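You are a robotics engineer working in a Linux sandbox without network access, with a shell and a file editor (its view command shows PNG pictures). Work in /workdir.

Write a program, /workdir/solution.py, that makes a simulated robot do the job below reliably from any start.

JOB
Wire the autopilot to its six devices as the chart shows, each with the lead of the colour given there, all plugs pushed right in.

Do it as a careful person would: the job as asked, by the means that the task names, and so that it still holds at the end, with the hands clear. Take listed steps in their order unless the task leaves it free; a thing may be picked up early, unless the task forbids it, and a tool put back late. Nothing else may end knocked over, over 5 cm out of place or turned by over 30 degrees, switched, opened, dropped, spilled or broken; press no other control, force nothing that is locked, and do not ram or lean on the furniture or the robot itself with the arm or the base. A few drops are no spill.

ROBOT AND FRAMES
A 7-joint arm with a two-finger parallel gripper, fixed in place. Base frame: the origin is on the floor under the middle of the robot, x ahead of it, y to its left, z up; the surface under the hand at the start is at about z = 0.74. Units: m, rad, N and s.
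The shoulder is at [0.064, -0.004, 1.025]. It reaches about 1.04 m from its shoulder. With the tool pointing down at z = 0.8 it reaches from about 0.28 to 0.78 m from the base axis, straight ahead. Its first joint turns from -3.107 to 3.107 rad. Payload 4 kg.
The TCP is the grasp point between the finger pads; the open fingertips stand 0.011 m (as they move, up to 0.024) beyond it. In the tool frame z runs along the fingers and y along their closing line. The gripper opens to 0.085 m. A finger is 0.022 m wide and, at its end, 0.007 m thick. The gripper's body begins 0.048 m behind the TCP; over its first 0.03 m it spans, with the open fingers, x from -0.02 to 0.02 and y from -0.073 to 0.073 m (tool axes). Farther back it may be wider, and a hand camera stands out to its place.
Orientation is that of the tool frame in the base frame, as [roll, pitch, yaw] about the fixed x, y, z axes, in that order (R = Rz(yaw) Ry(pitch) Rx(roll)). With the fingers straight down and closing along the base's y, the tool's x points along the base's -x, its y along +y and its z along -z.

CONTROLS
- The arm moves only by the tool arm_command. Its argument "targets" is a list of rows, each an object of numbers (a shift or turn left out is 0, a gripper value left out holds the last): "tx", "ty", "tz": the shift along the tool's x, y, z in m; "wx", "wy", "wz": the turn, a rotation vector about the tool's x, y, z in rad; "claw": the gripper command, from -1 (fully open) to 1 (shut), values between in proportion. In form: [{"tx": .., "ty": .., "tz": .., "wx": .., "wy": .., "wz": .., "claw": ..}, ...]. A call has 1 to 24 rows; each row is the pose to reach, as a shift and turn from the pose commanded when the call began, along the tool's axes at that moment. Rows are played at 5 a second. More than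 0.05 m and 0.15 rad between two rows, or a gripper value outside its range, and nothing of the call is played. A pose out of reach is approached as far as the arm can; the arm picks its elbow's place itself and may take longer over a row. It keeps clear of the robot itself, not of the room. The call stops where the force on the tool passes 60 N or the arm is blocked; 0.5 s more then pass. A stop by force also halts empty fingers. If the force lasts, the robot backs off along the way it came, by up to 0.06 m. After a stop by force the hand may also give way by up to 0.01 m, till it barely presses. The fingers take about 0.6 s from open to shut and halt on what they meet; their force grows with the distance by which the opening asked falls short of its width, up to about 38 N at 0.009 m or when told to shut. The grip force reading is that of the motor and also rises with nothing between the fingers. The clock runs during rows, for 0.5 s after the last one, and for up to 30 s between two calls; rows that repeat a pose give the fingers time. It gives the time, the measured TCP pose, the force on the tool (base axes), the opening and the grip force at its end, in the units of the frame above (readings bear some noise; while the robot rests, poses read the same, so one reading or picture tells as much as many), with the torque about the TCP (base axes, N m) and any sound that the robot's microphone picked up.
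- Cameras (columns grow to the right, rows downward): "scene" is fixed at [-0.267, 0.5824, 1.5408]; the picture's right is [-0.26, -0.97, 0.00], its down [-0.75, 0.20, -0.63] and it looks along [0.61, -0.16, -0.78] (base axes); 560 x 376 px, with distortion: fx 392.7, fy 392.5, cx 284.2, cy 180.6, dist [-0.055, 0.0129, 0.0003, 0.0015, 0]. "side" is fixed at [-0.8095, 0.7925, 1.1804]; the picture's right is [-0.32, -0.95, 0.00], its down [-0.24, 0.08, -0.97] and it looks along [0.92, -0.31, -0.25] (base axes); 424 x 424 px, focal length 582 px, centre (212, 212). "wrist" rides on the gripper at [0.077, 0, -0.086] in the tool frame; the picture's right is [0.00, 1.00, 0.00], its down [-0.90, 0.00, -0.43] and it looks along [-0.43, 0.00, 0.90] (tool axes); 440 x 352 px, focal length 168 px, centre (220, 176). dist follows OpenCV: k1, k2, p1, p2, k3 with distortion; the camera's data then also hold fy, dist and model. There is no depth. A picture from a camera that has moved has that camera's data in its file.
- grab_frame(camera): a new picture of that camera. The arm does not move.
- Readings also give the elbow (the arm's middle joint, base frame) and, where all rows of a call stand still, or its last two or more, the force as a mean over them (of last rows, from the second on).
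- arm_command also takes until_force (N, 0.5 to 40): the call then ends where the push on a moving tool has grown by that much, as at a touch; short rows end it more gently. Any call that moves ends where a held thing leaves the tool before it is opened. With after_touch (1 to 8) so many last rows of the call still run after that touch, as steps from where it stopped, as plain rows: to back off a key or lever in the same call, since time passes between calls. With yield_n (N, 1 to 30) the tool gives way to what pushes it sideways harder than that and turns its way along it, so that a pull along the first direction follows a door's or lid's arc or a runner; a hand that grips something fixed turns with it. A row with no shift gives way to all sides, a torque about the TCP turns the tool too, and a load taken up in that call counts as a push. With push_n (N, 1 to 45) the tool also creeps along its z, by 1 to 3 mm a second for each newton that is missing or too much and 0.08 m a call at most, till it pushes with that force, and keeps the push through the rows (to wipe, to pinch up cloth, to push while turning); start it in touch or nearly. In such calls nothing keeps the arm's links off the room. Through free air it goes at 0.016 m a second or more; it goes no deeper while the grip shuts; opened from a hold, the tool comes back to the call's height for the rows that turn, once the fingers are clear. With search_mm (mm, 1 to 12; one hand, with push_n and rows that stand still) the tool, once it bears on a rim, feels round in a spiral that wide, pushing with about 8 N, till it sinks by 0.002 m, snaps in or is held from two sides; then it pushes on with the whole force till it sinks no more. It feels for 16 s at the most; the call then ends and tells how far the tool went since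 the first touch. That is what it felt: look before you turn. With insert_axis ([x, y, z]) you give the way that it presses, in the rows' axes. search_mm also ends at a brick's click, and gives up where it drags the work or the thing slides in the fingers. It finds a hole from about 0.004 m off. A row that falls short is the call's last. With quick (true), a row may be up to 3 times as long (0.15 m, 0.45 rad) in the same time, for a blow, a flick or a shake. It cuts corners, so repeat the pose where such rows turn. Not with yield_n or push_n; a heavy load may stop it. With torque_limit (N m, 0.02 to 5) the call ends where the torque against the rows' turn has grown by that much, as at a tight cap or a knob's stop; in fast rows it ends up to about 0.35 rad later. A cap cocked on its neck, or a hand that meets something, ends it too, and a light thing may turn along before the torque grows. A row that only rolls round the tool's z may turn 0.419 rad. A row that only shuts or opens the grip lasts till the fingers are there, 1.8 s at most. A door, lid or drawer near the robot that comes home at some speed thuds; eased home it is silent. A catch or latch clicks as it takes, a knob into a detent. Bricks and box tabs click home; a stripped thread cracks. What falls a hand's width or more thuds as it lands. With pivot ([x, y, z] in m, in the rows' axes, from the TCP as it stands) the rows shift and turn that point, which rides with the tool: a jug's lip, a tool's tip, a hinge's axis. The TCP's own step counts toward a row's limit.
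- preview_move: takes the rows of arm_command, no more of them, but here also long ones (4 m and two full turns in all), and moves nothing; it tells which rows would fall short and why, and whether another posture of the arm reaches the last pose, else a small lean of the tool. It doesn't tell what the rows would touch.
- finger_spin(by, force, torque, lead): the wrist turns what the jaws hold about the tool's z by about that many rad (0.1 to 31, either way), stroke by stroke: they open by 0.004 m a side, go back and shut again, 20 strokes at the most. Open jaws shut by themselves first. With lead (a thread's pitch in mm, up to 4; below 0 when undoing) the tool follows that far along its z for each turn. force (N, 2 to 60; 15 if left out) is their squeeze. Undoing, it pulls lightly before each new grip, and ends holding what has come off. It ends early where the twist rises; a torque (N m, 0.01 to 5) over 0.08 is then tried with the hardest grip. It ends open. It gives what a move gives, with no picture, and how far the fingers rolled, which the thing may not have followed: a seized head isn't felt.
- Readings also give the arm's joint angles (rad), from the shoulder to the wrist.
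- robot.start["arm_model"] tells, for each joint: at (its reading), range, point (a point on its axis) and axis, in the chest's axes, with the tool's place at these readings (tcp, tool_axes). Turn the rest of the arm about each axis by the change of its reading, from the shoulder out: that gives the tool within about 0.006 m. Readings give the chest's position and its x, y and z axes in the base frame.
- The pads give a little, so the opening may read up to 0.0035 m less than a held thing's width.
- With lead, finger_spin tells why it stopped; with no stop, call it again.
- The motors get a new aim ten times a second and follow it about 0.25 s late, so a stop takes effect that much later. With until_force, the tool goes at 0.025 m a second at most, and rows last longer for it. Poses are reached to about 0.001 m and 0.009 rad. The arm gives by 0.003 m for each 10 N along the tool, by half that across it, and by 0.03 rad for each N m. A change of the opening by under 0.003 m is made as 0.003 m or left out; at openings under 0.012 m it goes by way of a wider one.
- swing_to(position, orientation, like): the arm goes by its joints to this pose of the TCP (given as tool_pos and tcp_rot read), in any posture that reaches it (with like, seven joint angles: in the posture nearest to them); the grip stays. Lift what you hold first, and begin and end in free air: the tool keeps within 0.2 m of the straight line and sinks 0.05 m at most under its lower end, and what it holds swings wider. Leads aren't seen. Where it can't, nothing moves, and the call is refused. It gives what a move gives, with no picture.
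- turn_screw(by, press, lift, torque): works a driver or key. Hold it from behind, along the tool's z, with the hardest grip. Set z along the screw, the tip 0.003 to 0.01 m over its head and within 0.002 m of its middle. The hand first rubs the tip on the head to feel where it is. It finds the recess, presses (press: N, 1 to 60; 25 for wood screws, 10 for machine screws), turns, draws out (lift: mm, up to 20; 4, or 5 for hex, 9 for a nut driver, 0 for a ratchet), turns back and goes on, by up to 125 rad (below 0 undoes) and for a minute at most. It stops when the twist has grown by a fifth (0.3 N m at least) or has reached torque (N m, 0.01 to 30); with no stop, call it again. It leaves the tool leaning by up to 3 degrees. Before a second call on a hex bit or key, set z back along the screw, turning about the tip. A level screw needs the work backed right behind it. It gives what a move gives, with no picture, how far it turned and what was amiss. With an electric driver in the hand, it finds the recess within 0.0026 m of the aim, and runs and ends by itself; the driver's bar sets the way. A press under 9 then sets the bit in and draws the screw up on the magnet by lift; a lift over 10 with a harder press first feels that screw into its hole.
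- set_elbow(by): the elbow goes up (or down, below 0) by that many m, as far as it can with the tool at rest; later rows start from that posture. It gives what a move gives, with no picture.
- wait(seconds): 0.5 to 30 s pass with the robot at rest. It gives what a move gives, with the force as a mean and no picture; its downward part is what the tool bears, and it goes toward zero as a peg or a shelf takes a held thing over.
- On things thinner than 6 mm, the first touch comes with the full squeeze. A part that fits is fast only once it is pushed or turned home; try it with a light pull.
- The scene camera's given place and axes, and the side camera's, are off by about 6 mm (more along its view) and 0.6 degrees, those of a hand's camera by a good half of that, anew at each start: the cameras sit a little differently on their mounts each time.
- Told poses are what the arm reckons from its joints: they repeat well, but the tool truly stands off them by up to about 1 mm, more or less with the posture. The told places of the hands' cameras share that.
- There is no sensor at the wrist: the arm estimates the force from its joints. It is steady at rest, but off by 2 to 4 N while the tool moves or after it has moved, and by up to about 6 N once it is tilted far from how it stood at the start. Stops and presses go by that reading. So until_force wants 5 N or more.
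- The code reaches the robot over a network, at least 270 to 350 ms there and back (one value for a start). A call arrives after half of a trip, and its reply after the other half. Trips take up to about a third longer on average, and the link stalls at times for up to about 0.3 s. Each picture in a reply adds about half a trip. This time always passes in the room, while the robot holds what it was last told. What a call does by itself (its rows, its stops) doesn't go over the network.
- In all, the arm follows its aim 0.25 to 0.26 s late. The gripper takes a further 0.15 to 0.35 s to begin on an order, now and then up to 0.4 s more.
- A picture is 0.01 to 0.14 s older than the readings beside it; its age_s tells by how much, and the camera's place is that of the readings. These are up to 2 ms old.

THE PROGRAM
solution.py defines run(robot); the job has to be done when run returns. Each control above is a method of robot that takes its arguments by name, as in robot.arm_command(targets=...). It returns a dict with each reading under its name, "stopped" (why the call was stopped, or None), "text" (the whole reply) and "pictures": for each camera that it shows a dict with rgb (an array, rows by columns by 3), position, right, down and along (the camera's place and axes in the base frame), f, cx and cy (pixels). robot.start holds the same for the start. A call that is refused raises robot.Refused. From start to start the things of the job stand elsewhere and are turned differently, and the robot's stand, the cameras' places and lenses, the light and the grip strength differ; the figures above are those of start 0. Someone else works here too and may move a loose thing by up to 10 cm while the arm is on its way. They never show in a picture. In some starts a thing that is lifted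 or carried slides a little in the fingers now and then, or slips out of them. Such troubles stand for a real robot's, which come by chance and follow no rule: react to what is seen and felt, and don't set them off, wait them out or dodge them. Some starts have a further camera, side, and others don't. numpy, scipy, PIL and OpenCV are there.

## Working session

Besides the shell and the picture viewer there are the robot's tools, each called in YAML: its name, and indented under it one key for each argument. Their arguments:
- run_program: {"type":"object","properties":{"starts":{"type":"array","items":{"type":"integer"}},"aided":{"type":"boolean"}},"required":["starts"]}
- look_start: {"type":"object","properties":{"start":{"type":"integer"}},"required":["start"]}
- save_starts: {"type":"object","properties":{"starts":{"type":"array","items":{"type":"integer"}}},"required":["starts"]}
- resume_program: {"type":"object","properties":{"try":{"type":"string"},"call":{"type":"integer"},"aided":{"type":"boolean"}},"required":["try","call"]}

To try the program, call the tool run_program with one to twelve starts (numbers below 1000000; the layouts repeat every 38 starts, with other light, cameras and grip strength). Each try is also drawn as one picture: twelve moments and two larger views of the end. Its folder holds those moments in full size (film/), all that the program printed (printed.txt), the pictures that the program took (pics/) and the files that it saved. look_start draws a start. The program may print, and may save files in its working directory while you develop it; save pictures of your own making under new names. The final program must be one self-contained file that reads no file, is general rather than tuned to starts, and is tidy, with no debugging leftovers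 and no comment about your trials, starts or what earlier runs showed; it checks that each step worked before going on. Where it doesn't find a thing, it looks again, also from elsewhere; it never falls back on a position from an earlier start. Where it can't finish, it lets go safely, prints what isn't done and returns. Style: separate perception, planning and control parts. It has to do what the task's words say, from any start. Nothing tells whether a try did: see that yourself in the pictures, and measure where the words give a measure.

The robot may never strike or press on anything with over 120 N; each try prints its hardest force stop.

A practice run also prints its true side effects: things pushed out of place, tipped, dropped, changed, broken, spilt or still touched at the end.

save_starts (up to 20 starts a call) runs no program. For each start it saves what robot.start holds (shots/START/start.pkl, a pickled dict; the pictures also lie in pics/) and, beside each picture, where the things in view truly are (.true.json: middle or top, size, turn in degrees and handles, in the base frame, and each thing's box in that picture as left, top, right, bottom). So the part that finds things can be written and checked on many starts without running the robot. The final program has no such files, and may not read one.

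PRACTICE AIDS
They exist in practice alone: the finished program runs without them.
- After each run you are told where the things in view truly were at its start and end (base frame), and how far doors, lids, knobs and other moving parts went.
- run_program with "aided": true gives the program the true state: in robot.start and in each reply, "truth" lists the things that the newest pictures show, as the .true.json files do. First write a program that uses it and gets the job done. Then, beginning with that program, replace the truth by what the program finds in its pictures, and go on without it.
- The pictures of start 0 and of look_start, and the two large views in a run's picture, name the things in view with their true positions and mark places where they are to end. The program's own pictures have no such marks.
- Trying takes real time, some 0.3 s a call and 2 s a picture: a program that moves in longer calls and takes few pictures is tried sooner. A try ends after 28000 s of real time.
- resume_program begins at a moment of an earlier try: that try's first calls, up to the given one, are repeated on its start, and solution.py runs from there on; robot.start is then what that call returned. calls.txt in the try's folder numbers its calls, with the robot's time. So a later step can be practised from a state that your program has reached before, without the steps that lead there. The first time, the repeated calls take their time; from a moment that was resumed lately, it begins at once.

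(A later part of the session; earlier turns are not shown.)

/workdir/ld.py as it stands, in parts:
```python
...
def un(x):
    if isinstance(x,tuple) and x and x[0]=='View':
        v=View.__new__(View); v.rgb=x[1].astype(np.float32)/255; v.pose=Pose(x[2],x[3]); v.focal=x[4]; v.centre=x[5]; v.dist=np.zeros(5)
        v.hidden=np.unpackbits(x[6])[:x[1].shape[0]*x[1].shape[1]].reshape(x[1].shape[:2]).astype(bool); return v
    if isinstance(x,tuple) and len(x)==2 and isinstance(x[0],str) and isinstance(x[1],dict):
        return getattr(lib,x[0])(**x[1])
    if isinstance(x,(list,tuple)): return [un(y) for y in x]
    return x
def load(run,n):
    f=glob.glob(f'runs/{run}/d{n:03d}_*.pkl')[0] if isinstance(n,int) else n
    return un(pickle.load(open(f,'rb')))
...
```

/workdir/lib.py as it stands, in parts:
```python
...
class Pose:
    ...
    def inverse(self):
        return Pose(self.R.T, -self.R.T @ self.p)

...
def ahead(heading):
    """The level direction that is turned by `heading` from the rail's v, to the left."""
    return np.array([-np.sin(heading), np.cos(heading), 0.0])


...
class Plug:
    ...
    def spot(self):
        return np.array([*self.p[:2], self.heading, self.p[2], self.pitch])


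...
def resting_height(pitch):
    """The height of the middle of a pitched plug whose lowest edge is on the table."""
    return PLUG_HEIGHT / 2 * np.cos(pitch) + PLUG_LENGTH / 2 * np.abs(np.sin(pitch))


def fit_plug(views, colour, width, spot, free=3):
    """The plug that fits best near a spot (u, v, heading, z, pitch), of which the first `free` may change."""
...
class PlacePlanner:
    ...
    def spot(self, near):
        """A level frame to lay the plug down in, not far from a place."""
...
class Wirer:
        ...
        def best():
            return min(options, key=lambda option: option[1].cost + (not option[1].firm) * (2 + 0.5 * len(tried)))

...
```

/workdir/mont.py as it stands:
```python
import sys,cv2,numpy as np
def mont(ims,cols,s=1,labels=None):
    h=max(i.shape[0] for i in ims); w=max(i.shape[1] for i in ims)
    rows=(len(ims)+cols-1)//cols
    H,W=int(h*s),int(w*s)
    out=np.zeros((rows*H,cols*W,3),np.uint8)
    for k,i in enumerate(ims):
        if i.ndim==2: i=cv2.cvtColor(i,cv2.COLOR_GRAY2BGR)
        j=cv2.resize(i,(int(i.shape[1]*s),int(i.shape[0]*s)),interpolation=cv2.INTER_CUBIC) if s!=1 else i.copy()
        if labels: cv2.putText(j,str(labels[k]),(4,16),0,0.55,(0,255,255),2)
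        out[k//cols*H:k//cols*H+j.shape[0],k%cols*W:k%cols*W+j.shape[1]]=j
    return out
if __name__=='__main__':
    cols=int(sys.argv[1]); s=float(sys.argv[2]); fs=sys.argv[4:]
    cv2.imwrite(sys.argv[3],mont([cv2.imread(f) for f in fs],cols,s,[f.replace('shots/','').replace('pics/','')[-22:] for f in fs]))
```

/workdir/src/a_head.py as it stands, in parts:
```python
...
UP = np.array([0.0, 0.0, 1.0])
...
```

```bash
cd /workdir; cp -r src src_v4; python3 lg.py 022 codes; python3 lg.py 022_start2 all | cut -c1-330; python3 lg.py 022_start24 f | cut -c1-400
```

```text
022_start0 ......r..r.... 1202s attempts 15
022_start10 ....I..r...... 1237s attempts 14
022_start12 ......r....er.gga. 1439s attempts 18
   1025s orangeA L(10,-210 > c0.0) #47 29,-85,6 h-1.2 true(1,0,-2 T0 y-41) f7.3 b1.0 #48 -72,-29,6 h-0.2 s0.46 true(2,8,-2 T0 y-13) f126.3 b1.0 cord85 3.0 gap0.0
022_start17 ............ 1041s attempts 13
022_start2 r.ggagUggagUgggaUg 1037s  RECEIVER, BUZZER, RADIO, AIRSPEED, POWER, port A, port B, port C, port D, port E, port F.
022_start22 ....r......r.. 1206s attempts 14
022_start24 ...2....rg.gagaUagagURRRtU 1688s Not done: too many attempts failed. Still without a plug: POWER, port C, port E.
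022_start29 ......Brg.gagaU4Br.... 1647s attempts 22
022_start33 ..r...a.2.r.... 1269s attempts 15
022_start36 ...ta...rg.IIIIU4.... 1693s attempts 21
022_start4 .I........... 1139s attempts 14
022_start9 .........a.er.gga3 1367s attempts 18
   983s blueA L(-80,-210 < c0.0) #48 -242,-35,6 h1.2 true(0,1,-0 T2 y-179) f123.2 b1.0 #49 -228,-18,6 h0.7 true(1,-0,-0 T-1 y-179) f126.9 b1.0 cord120 3.4 gap0.0
022_start2 r.ggagUggagUgggaUg 1037s  RECEIVER, BUZZER, RADIO, AIRSPEED, POWER, port A, port B, port C, port D, port E, port F.
   47s blueA L(-110,-210 < c0.0) #4 -179,-109,6 h-0.5 true(-2,1,-0 T0 y0) f6.7 b1.0 #5 -217,-90,6 h-0.5 true(-2,0,-0 T0 y0) f7.4 b1.0 cord25 2.2 gap2.9
   139s blueA L(-80,-180 < c0.0) #7 -134,-199,6 h-1.6 true(-1,-2,-0 T0 y180) f0.7 OK
   247s blueB #11 -84,-182,7 h-1.1 true(-2,-2,3 T-1 y-89) f0.0 gap13.0
   285s blueB #14 -84,-182,8 h-1.1 p-6 true(-2,-2,2 T-3 y-90) f2.0 gap13.3
   323s blueB #17 -84,-182,7 h-1.1 p-5 true(-1,-2,2 T-3 y-91) f4.0 body-8 0.6 gap13.3 to -94,-140 h-1.1
   374s blueB #20 -96,-146,7 h-0.6 true(-2,-1,2 T0 y-153) f0.0 gap13.0
   409s blueB L(-70,-210 < c0.5)  pop unplug [-0.99 -0.01 -0.4 ] 0.0173 before true(-2,-0,0 T0 y-180) | 2.6/8 4.4/13 8.8/25 OK
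   507s blueB #25 -77,-213,8 h-1.0 p-9 true(-2,-4,2 T-8 y-90) f0.0 gap13.0
   547s blueB #28 -78,-213,9 h-1.0 p-10 true(-2,-3,2 T-10 y-90) f2.0 gap13.0
   586s blueB #31 -78,-213,9 h-1.0 p-10 true(-1,-3,2 T-10 y-89) f4.0 body-8 0.7 gap13.3 to -78,-170 h-1.0
   640s blueB #34 -77,-175,14 h-0.6 p-15 true(-4,-1,-2 T-19 y-87) f2.5 gap13.3
   673s blueB L(-70,-160 < c0.7)  pop unplug [-0.7  -0.71 -0.8 ] 0.0169 before true(-2,0,0 T-1 y-180) | 1.9/7 3.8/12 8.7/26 OK
   770s blueB #39 -79,-167,7 h-0.9 true(-2,-2,2 T0 y-88) f0.0 gap13.3
   809s blueB #42 -79,-167,6 h-0.9 true(-2,-2,3 T0 y-89) f2.0 gap13.3
   848s blueB #45 -80,-168,6 h-0.9 true(-2,-2,3 T0 y-89) f4.0 firm 4.0 gap13.0
   889s blueB #48 -79,-168,7 h-0.9 p-2 true(-1,-2,2 T0 y-90) f5.9 cord0 1.1 gap13.3 to -109,-140 h-0.9
   942s blueB L(-110,-210 < c0.0)  pop unplug [-0.79  1.2  -1.7 ] 0.0173 before true(-2,-1,-0 T-1 y-180) | 2.4/7 4.4/13 9.3/25 OK
   1037s blueB #52 -126,-214,9 h-0.9 p-11 true(-1,-2,1 T-11 y-89) f0.0 gap13.0
022_start24 ...2....rg.gagaUagagURRRtU 1688s Not done: too many attempts failed. Still without a plug: POWER, port C, port E.
   332s greenB #16 -72,-186,6 h1.5 true(1,1,-0 T0 y-1) f0.0 before true(0,1,0 T0 y0) | 2.8/7 3.1/15 | 2.5/6 3.3/13 9.8/22 OK
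   762s yellowA L(-10,-210 < c0.0) #37 29,-83,6 h0.4 true(-0,1,-0 T0 y-1) f25.5 b1.0 #38 72,-62,6 h0.4 true(-0,-0,-0 T0 y-1) f25.0 b1.0 cord30 5.7 gap2.8
   858s yellowA L(-180,-210 > c0.1) #40 -299,-195,10 h1.7 true(2,0,-2 T0 y-23) f2.5 gap12.9
   1005s yellowB #47 -180,-228,13 h1.0 true(3,0,-2 T-19 y74) f2.5 gap13.3
   1042s yellowB #50 -180,-231,14 h1.1 p-8 true(2,1,-4 T-15 y84) f4.5 body-8 1.0 gap13.3 to -140,-210 h0.5 F
   1091s yellowB #53 -141,-209,13 h0.6 p-13 true(1,-0,-3 T-15 y86) f2.5 gap12.9
   1125s yellowB #56 -141,-210,13 h0.6 p-13 true(1,-1,-3 T-15 y89) f4.5 body-8 0.6 gap13.3 to -221,-210 h0.6 F
   1175s yellowB L(-220,-210 > c0.5)  pop unplug [1.2  0.29 1.1 ] 0.0168 before true(-1,1,-0 T0 y-1) | 2.6/7 4.3/11 9.1/25 OK
   1272s yellowB #61 -214,-229,15 h1.0 p-9 true(2,1,-4 T-17 y84) f3.8 body0 0.4 gap12.9 to -174,-210 h1.0 F
   1323s yellowB #64 -176,-214,14 h0.9 p-7 true(2,1,-4 T-13 y84) f2.5 gap13.3
   1360s yellowB #67 -176,-216,13 h0.9 p-7 true(2,1,-3 T-12 y86) f4.5 body-8 0.6 gap13.3 to -136,-200 h1.0 F
   1410s yellowB #70 -137,-201,11 h0.7 p-8 true(-0,-0,-1 T-9 y89) f2.5 gap12.9
   1446s yellowB L(-50,-210 < c0.6)  pop unplug [ 0.8   0.09 -0.3 ] 0.0171 before true(-1,2,1 T-1 y0) | 4.1/5 5.0/11 11.4/20 OK
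   1542s yellowB #75 -43,-200,13 h-2.6 true(2,-1,2 T11 y-168) f2.5 b1.0 lag [   6.87   -4.51    0.57  -17.76 STOP:None [   6.94   -4.6     0.76  -17.86    0.61 -214.77] [ 0.5 cannot reach [ 0.52  0.61 -0.1   1.6
   1584s yellowB #77 -42,-200,11 h-2.7 true(3,-0,3 T11 y-166) f4.5 b1.0 body-8 0.7 lag [   9.72   -4.68    1.57  -16.73 STOP:None [   9.81   -4.64    1.67  -18.75   -1.6  -260.67] [ 0.5 cannot reach [ 0.53  0.55 -0.09  1.8
   1622s yellowB #79 -44,-200,15 h-2.6 true(1,-0,-1 T11 y-169) f4.5 b1.0 firm 4.5 lag [   7.29   -4.16    0.73  -17.09 STOP:None [   7.19   -4.13    1.15  -15.2     0.41 -208.11] [ 0.5 cannot reach [ 0.52  0.61 -0.1   1.6
   1661s yellowB #81 -44,-200,14 h-2.6 true(1,-0,0 T11 y-168) f6.5 b1.0 cord0 1.5 F touched 10
   1688s yellowB L(-10,-210 < c0.1)  pop unplug [0.51 0.79 0.8 ] 0.0168 before true(-1,3,1 T-1 y0) | 2.2/6 4.3/13 8.9/26 OK
```

```bash
cd /workdir; for s in 29 36 12 9; do python3 lg.py 022_start$s f | cut -c1-420; done
```

```text
022_start29 ......Brg.gagaU4Br.... 1647s attempts 22
   532s blueA L(-110,-210 < c0.0) #28 -120,-111,6 h-0.3 true(-1,0,-1 T0 y-1) f3.0 b0.5 #29 -157,-98,6 h-0.3 true(-1,-1,-1 T0 y-0) f8.6 b1.0 firm 3.0 gap16.8 F HELD -122,-116,172 F-3,4,-4 put back 0.0168 lag [ 4.51 -0.82 -2.79  2.72 16.24 - STOP:None [ 4.33 -0.65 -3.26  1.   16.25 -5.8 ] [ 1.03  0.8  -0.7 HELD -124,-126,125 F-1,0,-1
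   596s blueA L(-70,-200 < c0.1) #32 -120,-134,10 h-0.0 p-16 true(-2,-1,-1 T-18 y-1) f7.0 b1.0 #33 -154,-116,6 h-0.0 true(-1,-0,-1 T0 y-0) f25.7 b1.0 cord45 2.5 gap2.0
   686s blueA L(-40,-170 < c0.4) #35 -95,-208,6 h-0.9 true(-0,-3,1 T0 y-1) f0.0 gap12.8
   837s blueB #42 -34,-175,11 h-1.4 true(2,-1,-1 T0 y178) f2.5 gap13.2
   879s blueB #45 -34,-176,11 h-1.4 true(2,-1,-1 T0 y177) f4.5 body-8 0.6 gap13.2 to -74,-210 h-1.2
   933s blueB #48 -63,-227,11 h-1.8 true(-2,-1,-1 T0 y-174) f2.5 gap13.2
   979s blueB #51 -64,-231,11 h-1.9 true(-1,-1,-2 T0 y-175) f4.5 body-8 0.6 gap12.8 to -104,-210 h-1.2 F
   1034s blueB L(-110,-210 < c1.1)  pop unplug [-1.7  -0.27  1.  ] 0.0172 before true(-1,1,-1 T-4 y180) | 2.6/8 5.1/13 9.1/25 OK
   1131s blueB #56 -102,-193,15 h-1.7 p-22 true(-0,-1,-5 T-31 y2) f2.5 before true(-1,-0,-4 T-9 y-0) | -0.1/11 -0.0/21 | -0.1/13 -0.1/23 | 0.3/14 0.2/23 | 1.9/8 3.7/16 8.9/26 OK
   1213s greenA L(-60,-200 > c0.0) #60 280,-71,6 h-0.4 true(-1,0,-1 T0 y-0) f19.5 #61 319,-85,6 h-0.4 true(-1,-0,-1 T0 y-1) f6.0 b1.0 body-0 1.7 gap17.2 F HELD 277,-71,135 F-1,1,-5 put back 0.0168
   1268s greenA L(-20,-210 > c0.0) #64 318,-85,6 h-0.4 true(-1,-1,-1 T0 y-0) f6.2 b1.0 #65 281,-69,6 h-0.5 true(-1,-0,-1 T0 y-0) f8.3 b0.5 cord25 2.2 gap2.7
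022_start36 ...ta...rg.IIIIU4.... 1693s attempts 21
   324s yellowB #16 -274,-131,6 h1.8 true(0,-1,0 T-3 y-2) f3.1 firm 3.1 F touched 7
   363s yellowB #19 -275,-131,6 h1.8 true(0,-2,0 T-2 y-0) f5.3 cord15 1.9 gap1.9 to -285,-90 h1.2
   638s orangeA L(-20,-170 > c0.0) #33 -54,-72,6 h0.2 true(1,0,-1 T0 y1) f4.9 b0.8 #34 -12,-65,6 h0.2 true(2,0,-1 T0 y-0) f25.2 b1.0 cord30 2.3 gap2.7
   727s orangeA L(260,-210 < c0.0) #36 282,-172,7 h-2.0 true(1,1,2 T0 y178) f0.0 gap17.9
   878s orangeB #43 7,-201,6 h1.3 true(-1,-2,2 T10 y-176) f0.0 gap13.3 before true(1,0,3 T10 y180) | 0.8/9 0.8/18 | 1.4/9 1.4/17 | 0.9/10 0.6/19 | 2.1/6 2.0/14 | 3.4/5 3.4/13
   974s orangeB #47 46,-100,6 h0.5 true(-0,-1,4 T14 y-175) f2.1 gap13.3 before true(2,-0,4 T14 y180) | 1.5/8 1.4/17 | 2.3/7 2.2/15 | 1.4/9 1.4/18 | 3.3/6 3.2/15 | 1.4/8 1.4/18
   1060s orangeB #51 62,-139,6 h0.4 true(-1,-0,5 T16 y-171) f0.0 gap13.3 before true(1,2,5 T16 y180) | -0.3/11 -0.4/21 | 0.6/11 0.5/19 | -0.4/13 -0.5/22 | 1.6/7 1.6/18 | -0.3/9 -0.4/20
   1150s orangeB #55 14,-139,6 h0.7 true(-1,-0,4 T15 y-172) f0.0 gap13.3 before true(1,2,4 T14 y180) | -0.4/13 -0.5/21 | 0.5/14 0.3/23 | -0.5/13 -0.7/23 | 1.5/7 1.4/17 | -0.4/14 -0.4/22
   1237s orangeB L(260,-210 < c0.0)  pop unplug [-1.98  0.99 -0.7 ] 0.0129 before true(2,0,-1 T0 y180) | 2.2/9 3.9/14 9.2/28 OK
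   1329s orangeB #61 260,-203,9 h-1.1 true(-0,2,-1 T0 y1) f2.5 before true(1,2,-2 T0 y-0) | -0.7/12 -0.5/21 | 1.1/10 1.7/17 3.8/32 4.9/34 | 5.1/2 5.1/10 | 2.8/6 4.5/12 9.3/24 OK
022_start12 ......r....er.gga. 1439s attempts 18
   575s greenA L(-50,-210 > c0.0) #28 284,-48,6 h0.1 true(1,-0,-2 T0 y-1) f6.0 b1.0 #29 242,-53,6 h0.1 true(1,-1,-2 T0 y0) f6.9 b1.0 cord25 2.2 gap3.0
   1025s orangeA L(10,-210 > c0.0) #47 29,-85,6 h-1.2 true(1,0,-2 T0 y-41) f7.3 b1.0 #48 -72,-29,6 h-0.2 s0.46 true(2,8,-2 T0 y-13) f126.3 b1.0 cord85 3.0 gap0.0
   1065s orangeA L(10,-210 > c0.0) #50 28,-85,6 h-1.2 true(0,1,-2 T0 y-116) f7.7 b1.0 #51 -111,-174,6 h2.7 s0.45 f21.1 b1.0 cord45 3.1 gap2.2
   1278s orangeB #57 236,-211,6 h-2.3 true(1,1,1 T0 y-180) f0.0 gap17.8
   1329s orangeB #60 236,-210,6 h-2.3 true(1,2,1 T0 y180) f2.0 gap18.1
   1379s orangeB #63 237,-209,6 h-2.3 true(2,2,2 T2 y178) f4.0 body-8 0.7 gap18.1 to 257,-170 h-1.2
022_start9 .........a.er.gga3 1367s attempts 18
   868s orangeB #41 -66,-110,14 h1.2 p-15 true(2,1,-5 T-25 y-1) f10.9 b1.0 body0 1.4 gap13.2 to -16,-180 h1.2 F
   983s blueA L(-80,-210 < c0.0) #48 -242,-35,6 h1.2 true(0,1,-0 T2 y-179) f123.2 b1.0 #49 -228,-18,6 h0.7 true(1,-0,-0 T-1 y-179) f126.9 b1.0 cord120 3.4 gap0.0
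   1027s blueA L(-80,-210 < c0.1) #51 -241,-36,6 h1.2 true(1,0,-0 T2 y-180) f124.3 b1.0 #52 -227,-18,6 h0.6 true(0,0,-0 T-1 y-179) f126.3 b1.0 follow follow cord55 10.3 gap2.9
   1240s blueB #60 -121,-222,6 h-1.2 true(1,-0,0 T0 y29) f0.0 gap13.2
   1279s blueB #63 -121,-221,6 h-1.2 true(1,-2,2 T0 y87) f2.0 gap13.2
   1316s blueB #66 -122,-220,6 h-1.2 true(1,-0,2 T0 y88) f4.0 body-8 0.6 gap12.7 to -172,-210 h-1.2
   1367s blueB #69 -186,-195,13 h-1.6 p-16 true(-2,-0,-5 T-22 y-178) f2.5 before true(0,2,-4 T-6 y180) | -0.1/9 -0.1/19 | 0.5/10 0.5/18 | 0.6/9 4.3/15 9.0/29 OK
```

```bash
cd /workdir; for s in 33 4 10 0 22 17; do python3 lg.py 022_start$s f | cut -c1-380; done; grep -h "^final" runs/022_*/log.txt | cut -c1-260; grep -h "^! " runs/022_*/log.txt
```

```text
022_start33 ..r...a.2.r.... 1269s attempts 15
   217s yellowA L(40,-130 < c0.9) #12 85,-35,6 h-0.2 true(-0,-1,-2 T0 y-0) f6.0 b1.0 #13 44,-31,6 h-0.2 true(-0,-0,-2 T0 y1) f6.0 b1.0 cord25 2.2 gap2.7
   576s orangeB #27 -3,-215,6 h1.8 true(-0,0,-2 T0 y-0) f14.5 body-16 1.4 gap13.2 to 47,-150 h1.2
   696s yellowA L(-50,-210 < c0.0) #34 -279,-119,9 h2.0 p-10 true(-1,0,-2 T-15 y-1) f0.0 before true(0,-1,-2 T-6 y-0) | 1.1/11 1.2/19 | 2.7/5 4.7/11 9.3/26 OK
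   886s greenA L(-60,-200 > c0.0) #42 278,-90,6 h0.2 true(-0,1,-2 T0 y-0) f20.2 b1.0 #43 237,-98,6 h0.2 true(0,1,-2 T0 y-0) f19.0 b1.0 cord25 2.2 gap2.7
022_start4 .I........... 1139s attempts 14
   157s blueB #9 -120,-197,11 h-1.5 p-25 true(-0,-3,-0 T-31 y3) f0.0 gap17.1 before true(-1,-2,2 T22 y1) | 3.5/5 3.5/16 | 4.3/4 4.2/13 | 3.4/5 3.4/15 | 5.1/3 5.1/11 | 3.6/4 3.6/15 F
   1139s whiteB #54 10,-192,6 h-1.6 true(0,-1,0 T0 y-180) f2.9 press True 0.0133 ! felt AIRSPEED 0.84 True OK
022_start10 ....I..r...... 1237s attempts 14
   390s blueA L(-90,-210 < c0.0) #20 -150,-78,6 h0.3 true(-0,1,-1 T0 y0) f0.0 gap16.7 before true(1,2,-1 T10 y-0) | 1.5/8 2.5/14 3.0/35 4.8/38 | 2.8/5 2.8/13 | 2.3/5 2.3/14 | 2.7/7 2.8/13 | 3.4/7 4.6/13 4.6/32
   700s redA L(50,-180 > c0.0) #32 151,-158,6 h-0.0 f6.7 b1.0 #33 110,-158,6 h-0.0 f8.2 b1.0 cord25 2.2 gap2.9
022_start0 ......r..r.... 1202s attempts 15
   558s yellowA L(-40,-210 < c0.0) #28 28,-63,6 h-0.5 true(-1,0,-1 T0 y1) f21.2 b1.0 #29 12,-48,6 h-0.6 true(-0,0,-1 T0 y-0) f22.9 b1.0 cord25 2.2 gap2.8
   828s greenA L(-80,-180 > c0.0) #39 285,-118,6 h0.1 true(1,2,-1 T0 y-1) f21.7 b1.0 #40 268,-114,6 h0.0 true(-0,3,-1 T0 y1) f15.8 cord25 2.2 gap2.8
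   1202s whiteB #54 -192,-198,6 h1.5 true(2,1,-1 T0 y179) f0.8 press True 0.0132 ! felt AIRSPEED 0.83 True OK
022_start22 ....r......r.. 1206s attempts 14
   406s yellowA L(-40,-210 < c0.0) #21 44,-81,6 h0.1 true(2,-1,-1 T0 y-0) f6.0 b1.0 #22 2,-86,6 h0.1 true(2,-2,-1 T0 y1) f6.0 b1.0 cord25 2.2 gap2.3
   1009s yellowA L(0,-200 < c0.0) #48 -295,-219,6 h0.9 true(1,-1,0 T1 y-179) f6.0 b1.0 #49 13,-142,6 h-0.8 true(2,1,-1 T0 y179) f10.8 cord0 1.1 gap16.8
022_start17 ............ 1041s attempts 13
   1041s whiteB #50 -188,-198,6 h1.5 true(-0,1,-0 T0 y-179) f0.8 press True 0.0132 ! felt AIRSPEED 0.8 True OK
final {'WER': (-0.3, 0.82), 't E': (0.9, 0.9), 'EED': (-1.7, 0.83), 't F': (1.2, 0.89), 'GPS': (1.0, 0.83), 't A': (1.5, 0.89), 'VER': (1.4, 0.89), 't C': (1.4, 0.85), 'DIO': (1.0, 0.8), 't B': (1.2, 0.89), 't D': (-0.5, 0.83), 'ZER': (0.8, 0.8)}
final {'WER': (0.5, 0.8), 't E': (1.2, 0.9), 'EED': (-1.3, 0.85), 't F': (0.9, 0.89), 'GPS': (1.0, 0.83), 't A': (1.3, 0.87), 'VER': (1.4, 0.87), 't C': (1.1, 0.87), 'DIO': (0.7, 0.81), 't B': (1.4, 0.9), 't D': (-0.0, 0.85), 'ZER': (1.7, 0.78)}
final {'t F': (0.3, 0.9), 'EED': (-1.1, 0.86), 'VER': (0.9, 0.9), 't C': (1.1, 0.87), 'DIO': (0.7, 0.86), 't B': (1.2, 0.92), 't E': (0.7, 0.91), 'WER': (-1.2, 0.81), 'ZER': (-0.7, 0.87), 't D': (-0.9, 0.83), 'GPS': (0.2, 0.89), 't A': (0.9, 0.88)}
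final {'GPS': (1.3, 0.88), 't A': (1.5, 0.93), 't D': (-0.2, 0.86), 'ZER': (0.5, 0.85), 't C': (1.1, 0.88), 'VER': (1.0, 0.89), 'WER': (-0.3, 0.81), 't E': (1.1, 0.92), 't B': (1.5, 0.94), 'DIO': (1.7, 0.86), 't F': (0.8, 0.89), 'EED': (-0.7, 0.88)}
final {'GPS': (0.8, 0.85), 't A': (0.7, 0.88), 'VER': (1.1, 0.86), 't C': (0.5, 0.84), 'DIO': (-2.1, 0.73), 't B': (0.7, 0.89), 'WER': (-1.4, 0.69), 't E': (0.3, 0.88), 'EED': (-3.0, 0.8), 't F': (0.8, 0.89), 't D': (-0.7, 0.82), 'ZER': (0.7, 0.79)}
final {'GPS': (0.6, 0.84), 't A': (0.6, 0.86), 'VER': (1.1, 0.84), 't C': (0.6, 0.85), 'DIO': (-2.0, 0.73), 't B': (1.4, 0.89), 'WER': (-1.2, 0.69), 't E': (0.5, 0.87), 'EED': (-2.8, 0.81), 't F': (1.1, 0.9), 't D': (-0.3, 0.82), 'ZER': (1.5, 0.79)}
final {'GPS': (-1.5, 0.86), 't A': (-0.1, 0.89), 't F': (0.9, 0.88), 'EED': (-0.2, 0.86), 'WER': (1.7, 0.78), 't E': (1.1, 0.89), 't B': (0.6, 0.89), 'DIO': (1.1, 0.82), 'ZER': (-1.8, 0.81), 't D': (-0.8, 0.79), 't C': (0.5, 0.83), 'VER': (-0.4, 0.88)}
final {'VER': (0.7, 0.85), 't C': (0.2, 0.88), 'WER': (-1.3, 0.82), 't E': (0.6, 0.91), 'EED': (-2.3, 0.86), 't F': (-0.8, 0.89), 'GPS': (0.7, 0.88), 't A': (0.7, 0.89), 't B': (0.4, 0.93), 'DIO': (-0.3, 0.84), 't D': (-0.8, 0.86), 'ZER': (-0.6, 0.82)}
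final {'GPS': (1.2, 0.88), 't A': (1.3, 0.92), 'WER': (-0.4, 0.8), 't E': (1.1, 0.92), 'EED': (-0.3, 0.87), 't F': (1.1, 0.89), 'VER': (0.8, 0.91), 't C': (1.6, 0.89), 't B': (0.9, 0.93), 'DIO': (1.6, 0.85), 'ZER': (-0.3, 0.81), 't D': (0.7, 0.84)}
final {'GPS': (0.9, 0.88), 't A': (0.8, 0.9), 't C': (0.3, 0.89), 'VER': (0.6, 0.93), 'WER': (0.1, 0.83), 't E': (0.7, 0.92), 't F': (-0.2, 0.92), 'EED': (-1.7, 0.88), 'DIO': (0.5, 0.87), 't B': (0.6, 0.94), 't D': (-0.6, 0.86), 'ZER': (-0.4, 0.88)}
final {'GPS': (-1.6, 0.83), 't A': (0.4, 0.85), 't C': (0.4, 0.85), 'VER': (-0.2, 0.87), 't F': (1.2, 0.86), 'EED': (-0.8, 0.84), 't B': (0.6, 0.87), 'DIO': (1.4, 0.77), 'WER': (1.9, 0.75), 't E': (0.8, 0.86), 'ZER': (-1.9, 0.8), 't D': (-0.8, 0.83)}
final {'GPS': (-1.5, 0.83), 't A': (0.3, 0.85), 't C': (0.3, 0.85), 'VER': (-0.3, 0.88), 't F': (1.2, 0.86), 'EED': (-0.9, 0.85), 't B': (0.5, 0.87), 'DIO': (1.2, 0.77), 'WER': (1.8, 0.75), 't E': (0.7, 0.86), 'ZER': (-0.5, 0.81), 't D': (-1.1, 0.84)}
final {'VER': (1.2, 0.91), 't C': (1.1, 0.87), 'ZER': (0.2, 0.86), 't D': (-0.2, 0.85), 'DIO': (0.6, 0.86), 't B': (1.0, 0.94), 'WER': (0.2, 0.84), 't E': (1.1, 0.91), 'EED': (-1.7, 0.87), 't F': (1.1, 0.9), 'GPS': (1.7, 0.89), 't A': (1.3, 0.83)}
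! felt AIRSPEED 0.83 True
! felt AIRSPEED 0.8 True
! felt AIRSPEED 0.84 True
```

```bash
cd /workdir; cat ld.py; python3 - <<'E'
import pickle,glob
for f in ['runs/022_start2/d011_inspect.pkl','runs/022_start12/d057_inspect.pkl','runs/022_start36/d051_inspect.pkl','runs/022_start24/d053_inspect.pkl']:
    views,plug,truth=pickle.load(open(f,'rb'))
    print(f,plug[1]['colour'])
    for t in truth:
        if t['name']==plug[1]['colour']+' plug': print('  ',t)
E
ls runs/022_*/d*_inspect.pkl | wc -l; df -h /workdir | tail -1
```

```text
import lib, pickle, glob, sys
from lib import *
from mont import mont
np.set_printoptions(precision=2,suppress=True,linewidth=190,legacy='1.25')
def un(x):
    if isinstance(x,tuple) and x and x[0]=='View':
        v=View.__new__(View); v.rgb=x[1].astype(np.float32)/255; v.pose=Pose(x[2],x[3]); v.focal=x[4]; v.centre=x[5]; v.dist=np.zeros(5)
        v.hidden=np.unpackbits(x[6])[:x[1].shape[0]*x[1].shape[1]].reshape(x[1].shape[:2]).astype(bool); return v
    if isinstance(x,tuple) and len(x)==2 and isinstance(x[0],str) and isinstance(x[1],dict):
        return getattr(lib,x[0])(**x[1])
    if isinstance(x,(list,tuple)): return [un(y) for y in x]
    return x
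def load(run,n):
    f=glob.glob(f'runs/{run}/d{n:03d}_*.pkl')[0] if isinstance(n,int) else n
    return un(pickle.load(open(f,'rb')))
def bgr(v): return np.ascontiguousarray(np.uint8(v.rgb[...,::-1]*255+.5))
BGR=dict(red=(0,0,255),orange=(0,140,255),yellow=(0,230,230),green=(0,170,0),blue=(255,60,0),white=(255,255,255))
def topview(points,colours,mid,reach=0.085,S=2800,plug=None,extra=None):
    n=int(2*reach*S); im=np.full((n,n,3),70,np.uint8)
    px=lambda p:(int((p[0]-mid[0]+reach)*S),int((mid[1]+reach-p[1])*S))
    for p,c in sorted(zip(points,colours),key=lambda t:t[0][2]):
        cv2.circle(im,px(p),2,BGR[c],-1)
        if p[2]>0.012: cv2.circle(im,px(p),1,(255,0,255),-1)
    if plug is not None:
        cs=plug.pose@np.array([[a*plug.width/2,b*PLUG_LENGTH/2,0] for a,b in((1,1),(1,-1),(-1,-1),(-1,1))])
        cv2.polylines(im,[np.int32([px(c) for c in cs])],True,(0,0,0),1)
    if extra is not None:
        for p in extra: cv2.circle(im,px(p),1,(0,0,0),-1)
    return im
runs/022_start2/d011_inspect.pkl blue
   {'name': 'blue plug', 'centre': [0.26, 0.361, 0.749], 'size': [0.017, 0.013, 0.034], 'yaw': 163.0, 'tilt': 89, 'foot_top_z': [0.74, 0.758]}
   {'name': 'blue plug', 'centre': [0.242, 0.624, 0.776], 'size': [0.017, 0.013, 0.034], 'yaw': 135.0, 'tilt': 89, 'foot_top_z': [0.769, 0.783]}
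runs/022_start12/d057_inspect.pkl orange
   {'name': 'orange plug', 'centre': [0.355, -0.099, 0.749], 'size': [0.013, 0.013, 0.034], 'yaw': -42.0, 'tilt': 90, 'foot_top_z': [0.74, 0.758]}
   {'name': 'orange plug', 'centre': [0.562, 0.055, 0.776], 'size': [0.013, 0.013, 0.034], 'yaw': -90.0, 'tilt': 91, 'foot_top_z': [0.769, 0.783]}
runs/022_start36/d051_inspect.pkl orange
   {'name': 'orange plug', 'centre': [0.203, -0.592, 0.776], 'size': [0.013, 0.013, 0.034], 'yaw': 45.0, 'tilt': 90, 'foot_top_z': [0.769, 0.783]}
   {'name': 'orange plug', 'centre': [0.223, -0.39, 0.752], 'size': [0.013, 0.013, 0.034], 'yaw': 77.0, 'tilt': 106, 'foot_top_z': [0.74, 0.765]}
runs/022_start24/d053_inspect.pkl yellow
   {'name': 'yellow plug', 'centre': [0.612, 0.207, 0.776], 'size': [0.017, 0.013, 0.034], 'yaw': -90.0, 'tilt': 89, 'foot_top_z': [0.769, 0.783]}
   {'name': 'yellow plug', 'centre': [0.412, 0.329, 0.75], 'size': [0.017, 0.013, 0.034], 'yaw': 31.0, 'tilt': 75, 'foot_top_z': [0.738, 0.763]}
223
/dev/vda        252G  5.5G   76G   7% /
```

```bash
cd /workdir; cat > ds.py <<'E'
from ld import *
import os
def dataset(pat='runs/022_*'):
    out=[]
    for run in sorted(glob.glob(pat)):
        cal=glob.glob(run+'/d*_cal.pkl')
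        if not cal: continue
        frame,_=un(pickle.load(open(cal[0],'rb')))
        for f in sorted(glob.glob(run+'/d*_inspect.pkl')):
            raw=pickle.load(open(f,'rb')); plug=un(raw[1]); best=None
            for t in raw[2] or []:
                if t['name']==plug.colour+' plug':
                    c=frame.inverse()@np.array(t['centre'])
                    if best is None or np.linalg.norm(c-plug.p)<np.linalg.norm(best[0]-plug.p): best=(c,t)
            if best is None or np.linalg.norm(best[0]-plug.p)>0.015 or plug.score==0: continue
            c,t=best; T=np.radians(t['tilt']-90); lo,hi=t['foot_top_z']; c[2]=t['centre'][2]-0.74
            sec=(hi-lo-0.034*abs(np.sin(T)))/np.cos(T)
            body=c-0.0045*(ahead(plug.heading)*np.cos(T)+UP*np.sin(T))
            out.append(dict(f=f,plug=plug,p=body,T=T,sec=sec,tag=f[9:].replace('_inspect.pkl','').replace('start','')))
    return out
def views_of(d): return un(pickle.load(open(d['f'],'rb'))[0])
E
cat > t42.py <<'E'
from ds import *
from multiprocessing import Pool
D=dataset()
def work(d):
    v=views_of(d); p=d['plug']
    fits=[fit_plug(v,p.colour,p.width,np.r_[p.spot[:3],resting_height(pt),pt],5) for pt in (0,-0.2,0.2)]
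    b=max(fits,key=lambda f:f.score)
    return b
R=Pool(2).map(work,D)
print(len(D))
for d,b in zip(D,R):
    p=d['plug']
    if abs(d['T'])>0.06 or abs(b.pitch)>0.1 or d['sec']>0.015 or abs(d['p'][2]-p.p[2])>0.002:
        print(f"{d['tag']:9s}{p.colour[:3]} h{p.heading:4.1f} T{np.degrees(d['T']):4.0f} z{d['p'][2]*1e3:5.1f} sec{d['sec']*1e3:5.1f} | used {np.degrees(p.pitch):4.0f} z{p.p[2]*1e3:5.1f} | free {np.degrees(b.pitch):4.0f} z{b.p[2]*1e3:5.1f} s{b.score:.2f}")
flat=[np.degrees(b.pitch) for d,b in zip(D,R) if abs(d['T'])<0.03 and d['sec']<0.015]
print(len(flat),np.percentile(flat,[0,5,25,50,75,95,100]))
E
time python3 t42.py
```

```text
200
0/d031   yel h 1.3 T  -9 z  8.7 sec 12.8 | used   -5 z  7.5 | free   -6 z  9.9 s0.83
10/d051  blu h 0.1 T  -5 z  7.4 sec 13.1 | used   -2 z  7.0 | free   -5 z  7.5 s0.81
12/d048  ora h-0.2 T   0 z  6.0 sec 13.0 | used   -0 z  6.5 | free    8 z  8.1 s0.48
12/d057  ora h-2.3 T   0 z  9.0 sec 18.0 | used   -0 z  6.5 | free   -2 z  8.0 s0.83
12/d060  ora h-2.3 T   0 z  9.0 sec 18.0 | used   -0 z  6.5 | free   -2 z  9.0 s0.83
12/d063  ora h-2.3 T   2 z  9.8 sec 17.8 | used    0 z  6.5 | free    2 z  9.1 s0.82
12/d066  ora h-1.5 T  -1 z  8.1 sec 15.4 | used   -0 z  6.5 | free    1 z  7.5 s0.86
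2/d011   blu h-1.1 T  -1 z  9.1 sec 17.4 | used   -0 z  6.6 | free    1 z  9.8 s0.66
2/d014   blu h-1.1 T  -3 z  9.2 sec 16.2 | used   -6 z  7.7 | free   -1 z 10.4 s0.65
2/d017   blu h-1.1 T  -3 z  9.2 sec 16.2 | used   -5 z  7.5 | free   -6 z  7.7 s0.66
2/d020   blu h-0.6 T   0 z  8.0 sec 17.0 | used   -0 z  6.5 | free   -4 z  7.3 s0.69
2/d025   blu h-1.0 T  -8 z 10.6 sec 16.4 | used   -9 z  8.4 | free   -9 z  8.4 s0.64
2/d028   blu h-1.0 T -10 z 10.8 sec 17.4 | used  -10 z  8.7 | free   -5 z 12.1 s0.64
2/d031   blu h-1.0 T -10 z 10.8 sec 17.4 | used  -10 z  8.7 | free   -6 z 12.5 s0.64
2/d034   blu h-0.6 T -19 z 12.5 sec 16.8 | used  -15 z 13.6 | free  -17 z 12.4 s0.64
2/d039   blu h-0.9 T   0 z  8.0 sec 17.0 | used   -0 z  6.5 | free   -3 z  7.2 s0.66
2/d042   blu h-0.9 T   0 z  9.0 sec 17.0 | used   -0 z  6.5 | free   -3 z  7.2 s0.66
2/d045   blu h-0.9 T   0 z  9.0 sec 17.0 | used   -0 z  6.5 | free   -3 z  7.4 s0.66
2/d048   blu h-0.9 T   0 z  9.0 sec 17.0 | used   -2 z  6.8 | free   -5 z  7.5 s0.66
2/d052   blu h-0.9 T -11 z 10.9 sec 16.8 | used  -11 z  8.8 | free  -11 z  8.9 s0.64
22/d055  yel h 1.4 T   3 z  6.8 sec 13.2 | used    0 z  6.5 | free    8 z  8.2 s0.84
24/d033  blu h-1.5 T   0 z  6.0 sec 13.0 | used    0 z  6.5 | free    6 z  7.8 s0.75
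24/d040  yel h 1.7 T   0 z  8.0 sec 17.0 | used    0 z  9.9 | free    1 z  9.9 s0.71
24/d047  yel h 1.0 T -19 z 12.5 sec 16.8 | used   -1 z 12.7 | free  -12 z 15.5 s0.69
24/d050  yel h 1.1 T -15 z 11.2 sec 16.8 | used   -8 z 14.2 | free   -8 z 14.1 s0.70
24/d053  yel h 0.6 T -15 z 11.2 sec 16.8 | used  -12 z 13.4 | free  -13 z 12.2 s0.69
24/d056  yel h 0.6 T -15 z 11.2 sec 16.8 | used  -13 z 12.9 | free  -13 z 12.9 s0.70
24/d061  yel h 1.0 T -17 z 12.3 sec 17.8 | used   -9 z 14.8 | free   -9 z 14.7 s0.67
24/d064  yel h 0.9 T -13 z 11.0 sec 16.8 | used   -7 z 14.2 | free   -7 z 14.2 s0.71
24/d067  yel h 1.0 T -12 z 10.9 sec 17.3 | used   -7 z 13.3 | free   -7 z 13.4 s0.70
24/d070  yel h 0.7 T  -9 z 10.7 sec 16.9 | used   -8 z 11.0 | free   -8 z 11.0 s0.72
24/d075  yel h-2.6 T  11 z 13.1 sec 20.9 | used    0 z 12.7 | free   13 z 14.5 s0.76
24/d077  yel h-2.7 T  11 z 13.1 sec 20.9 | used    0 z 11.2 | free   14 z 14.5 s0.74
24/d079  yel h-2.6 T  11 z 13.1 sec 20.9 | used    0 z 15.0 | free   14 z 15.0 s0.74
24/d081  yel h-2.6 T  11 z 13.1 sec 20.9 | used    0 z 14.2 | free    5 z 11.0 s0.70
29/d008  yel h-1.6 T   0 z  6.0 sec 13.0 | used    0 z  6.5 | free    7 z  8.0 s0.84
29/d032  blu h-0.0 T -18 z 10.4 sec 13.1 | used  -16 z  9.7 | free  -16 z 10.3 s0.81
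29/d035  blu h-0.9 T   0 z  8.0 sec 17.0 | used    0 z  6.5 | free    4 z 10.1 s0.69
29/d038  blu h 1.8 T   0 z  8.0 sec 17.0 | used   -0 z  6.5 | free   -4 z  7.7 s0.75
29/d042  blu h-1.4 T   0 z 10.0 sec 19.0 | used    0 z 10.7 | free    1 z 10.6 s0.65
29/d045  blu h-1.4 T   0 z 10.0 sec 19.0 | used    0 z 10.9 | free    1 z 10.8 s0.62
29/d048  blu h-1.8 T   0 z 10.0 sec 19.0 | used    0 z 10.7 | free    1 z 10.7 s0.63
29/d051  blu h-1.9 T   0 z  9.0 sec 19.0 | used    0 z 10.7 | free    1 z 10.7 s0.64
29/d056  blu h-1.7 T -31 z 12.3 sec 13.4 | used  -22 z 14.5 | free  -22 z 14.5 s0.76
33/d030  ora h 1.2 T  -4 z  7.3 sec 13.7 | used   -0 z  6.5 | free   -3 z  7.8 s0.87
33/d034  yel h 2.0 T -15 z  9.2 sec 12.6 | used  -10 z  8.6 | free  -10 z  8.7 s0.81
33/d045  gre h-0.6 T  -7 z  7.5 sec 13.0 | used   -2 z  7.0 | free   -5 z  7.5 s0.90
36/d016  yel h 1.8 T  -3 z  7.2 sec 12.2 | used   -0 z  6.5 | free    7 z  8.0 s0.81
36/d036  ora h-2.0 T   0 z  9.0 sec 18.0 | used   -1 z  6.7 | free    2 z  9.9 s0.81
36/d043  ora h 1.3 T  10 z  8.2 sec 13.3 | used    0 z  6.5 | free    9 z  8.9 s0.87
36/d047  ora h 0.5 T  14 z  9.9 sec 13.2 | used    0 z  6.5 | free   12 z  9.4 s0.87
36/d051  ora h 0.4 T  16 z 10.8 sec 16.3 | used    0 z  6.5 | free   14 z 11.1 s0.86
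36/d055  ora h 0.6 T  15 z  9.8 sec 14.7 | used    0 z  6.5 | free   11 z 10.5 s0.85
36/d061  ora h-1.1 T   0 z  9.0 sec 18.0 | used    0 z  9.4 | free   -1 z  9.2 s0.75
4/d009   blu h-1.5 T -31 z 12.3 sec 13.4 | used  -25 z 11.1 | free  -25 z 11.1 s0.71
4/d013   blu h-1.1 T   3 z  7.8 sec 13.2 | used    0 z  6.5 | free    6 z  7.7 s0.77
4/d038   gre h-1.4 T -10 z  8.8 sec 13.3 | used   -8 z  8.2 | free   -8 z  8.2 s0.74
9/d036   ora h-0.3 T   0 z  6.0 sec 13.0 | used    0 z  6.5 | free    6 z  7.8 s0.85
9/d041   ora h 1.2 T -25 z 11.9 sec 15.0 | used  -15 z 14.3 | free  -15 z 14.4 s0.79
9/d060   blu h-1.2 T   0 z  8.0 sec 17.0 | used    0 z  6.5 | free    4 z  7.5 s0.73
9/d063   blu h-1.2 T   0 z  9.0 sec 17.0 | used    0 z  6.5 | free    3 z  9.0 s0.74
9/d066   blu h-1.2 T   0 z  9.0 sec 17.0 | used    0 z  6.5 | free    3 z  8.2 s0.73
9/d069   blu h-1.6 T -22 z 10.7 sec 12.1 | used  -16 z 12.6 | free  -16 z 12.7 s0.76
135 [-3.43 -2.8  -1.16 -0.09  2.23  5.    7.83]
real	1m7.415s
user	2m4.586s
sys	0m2.043s
```

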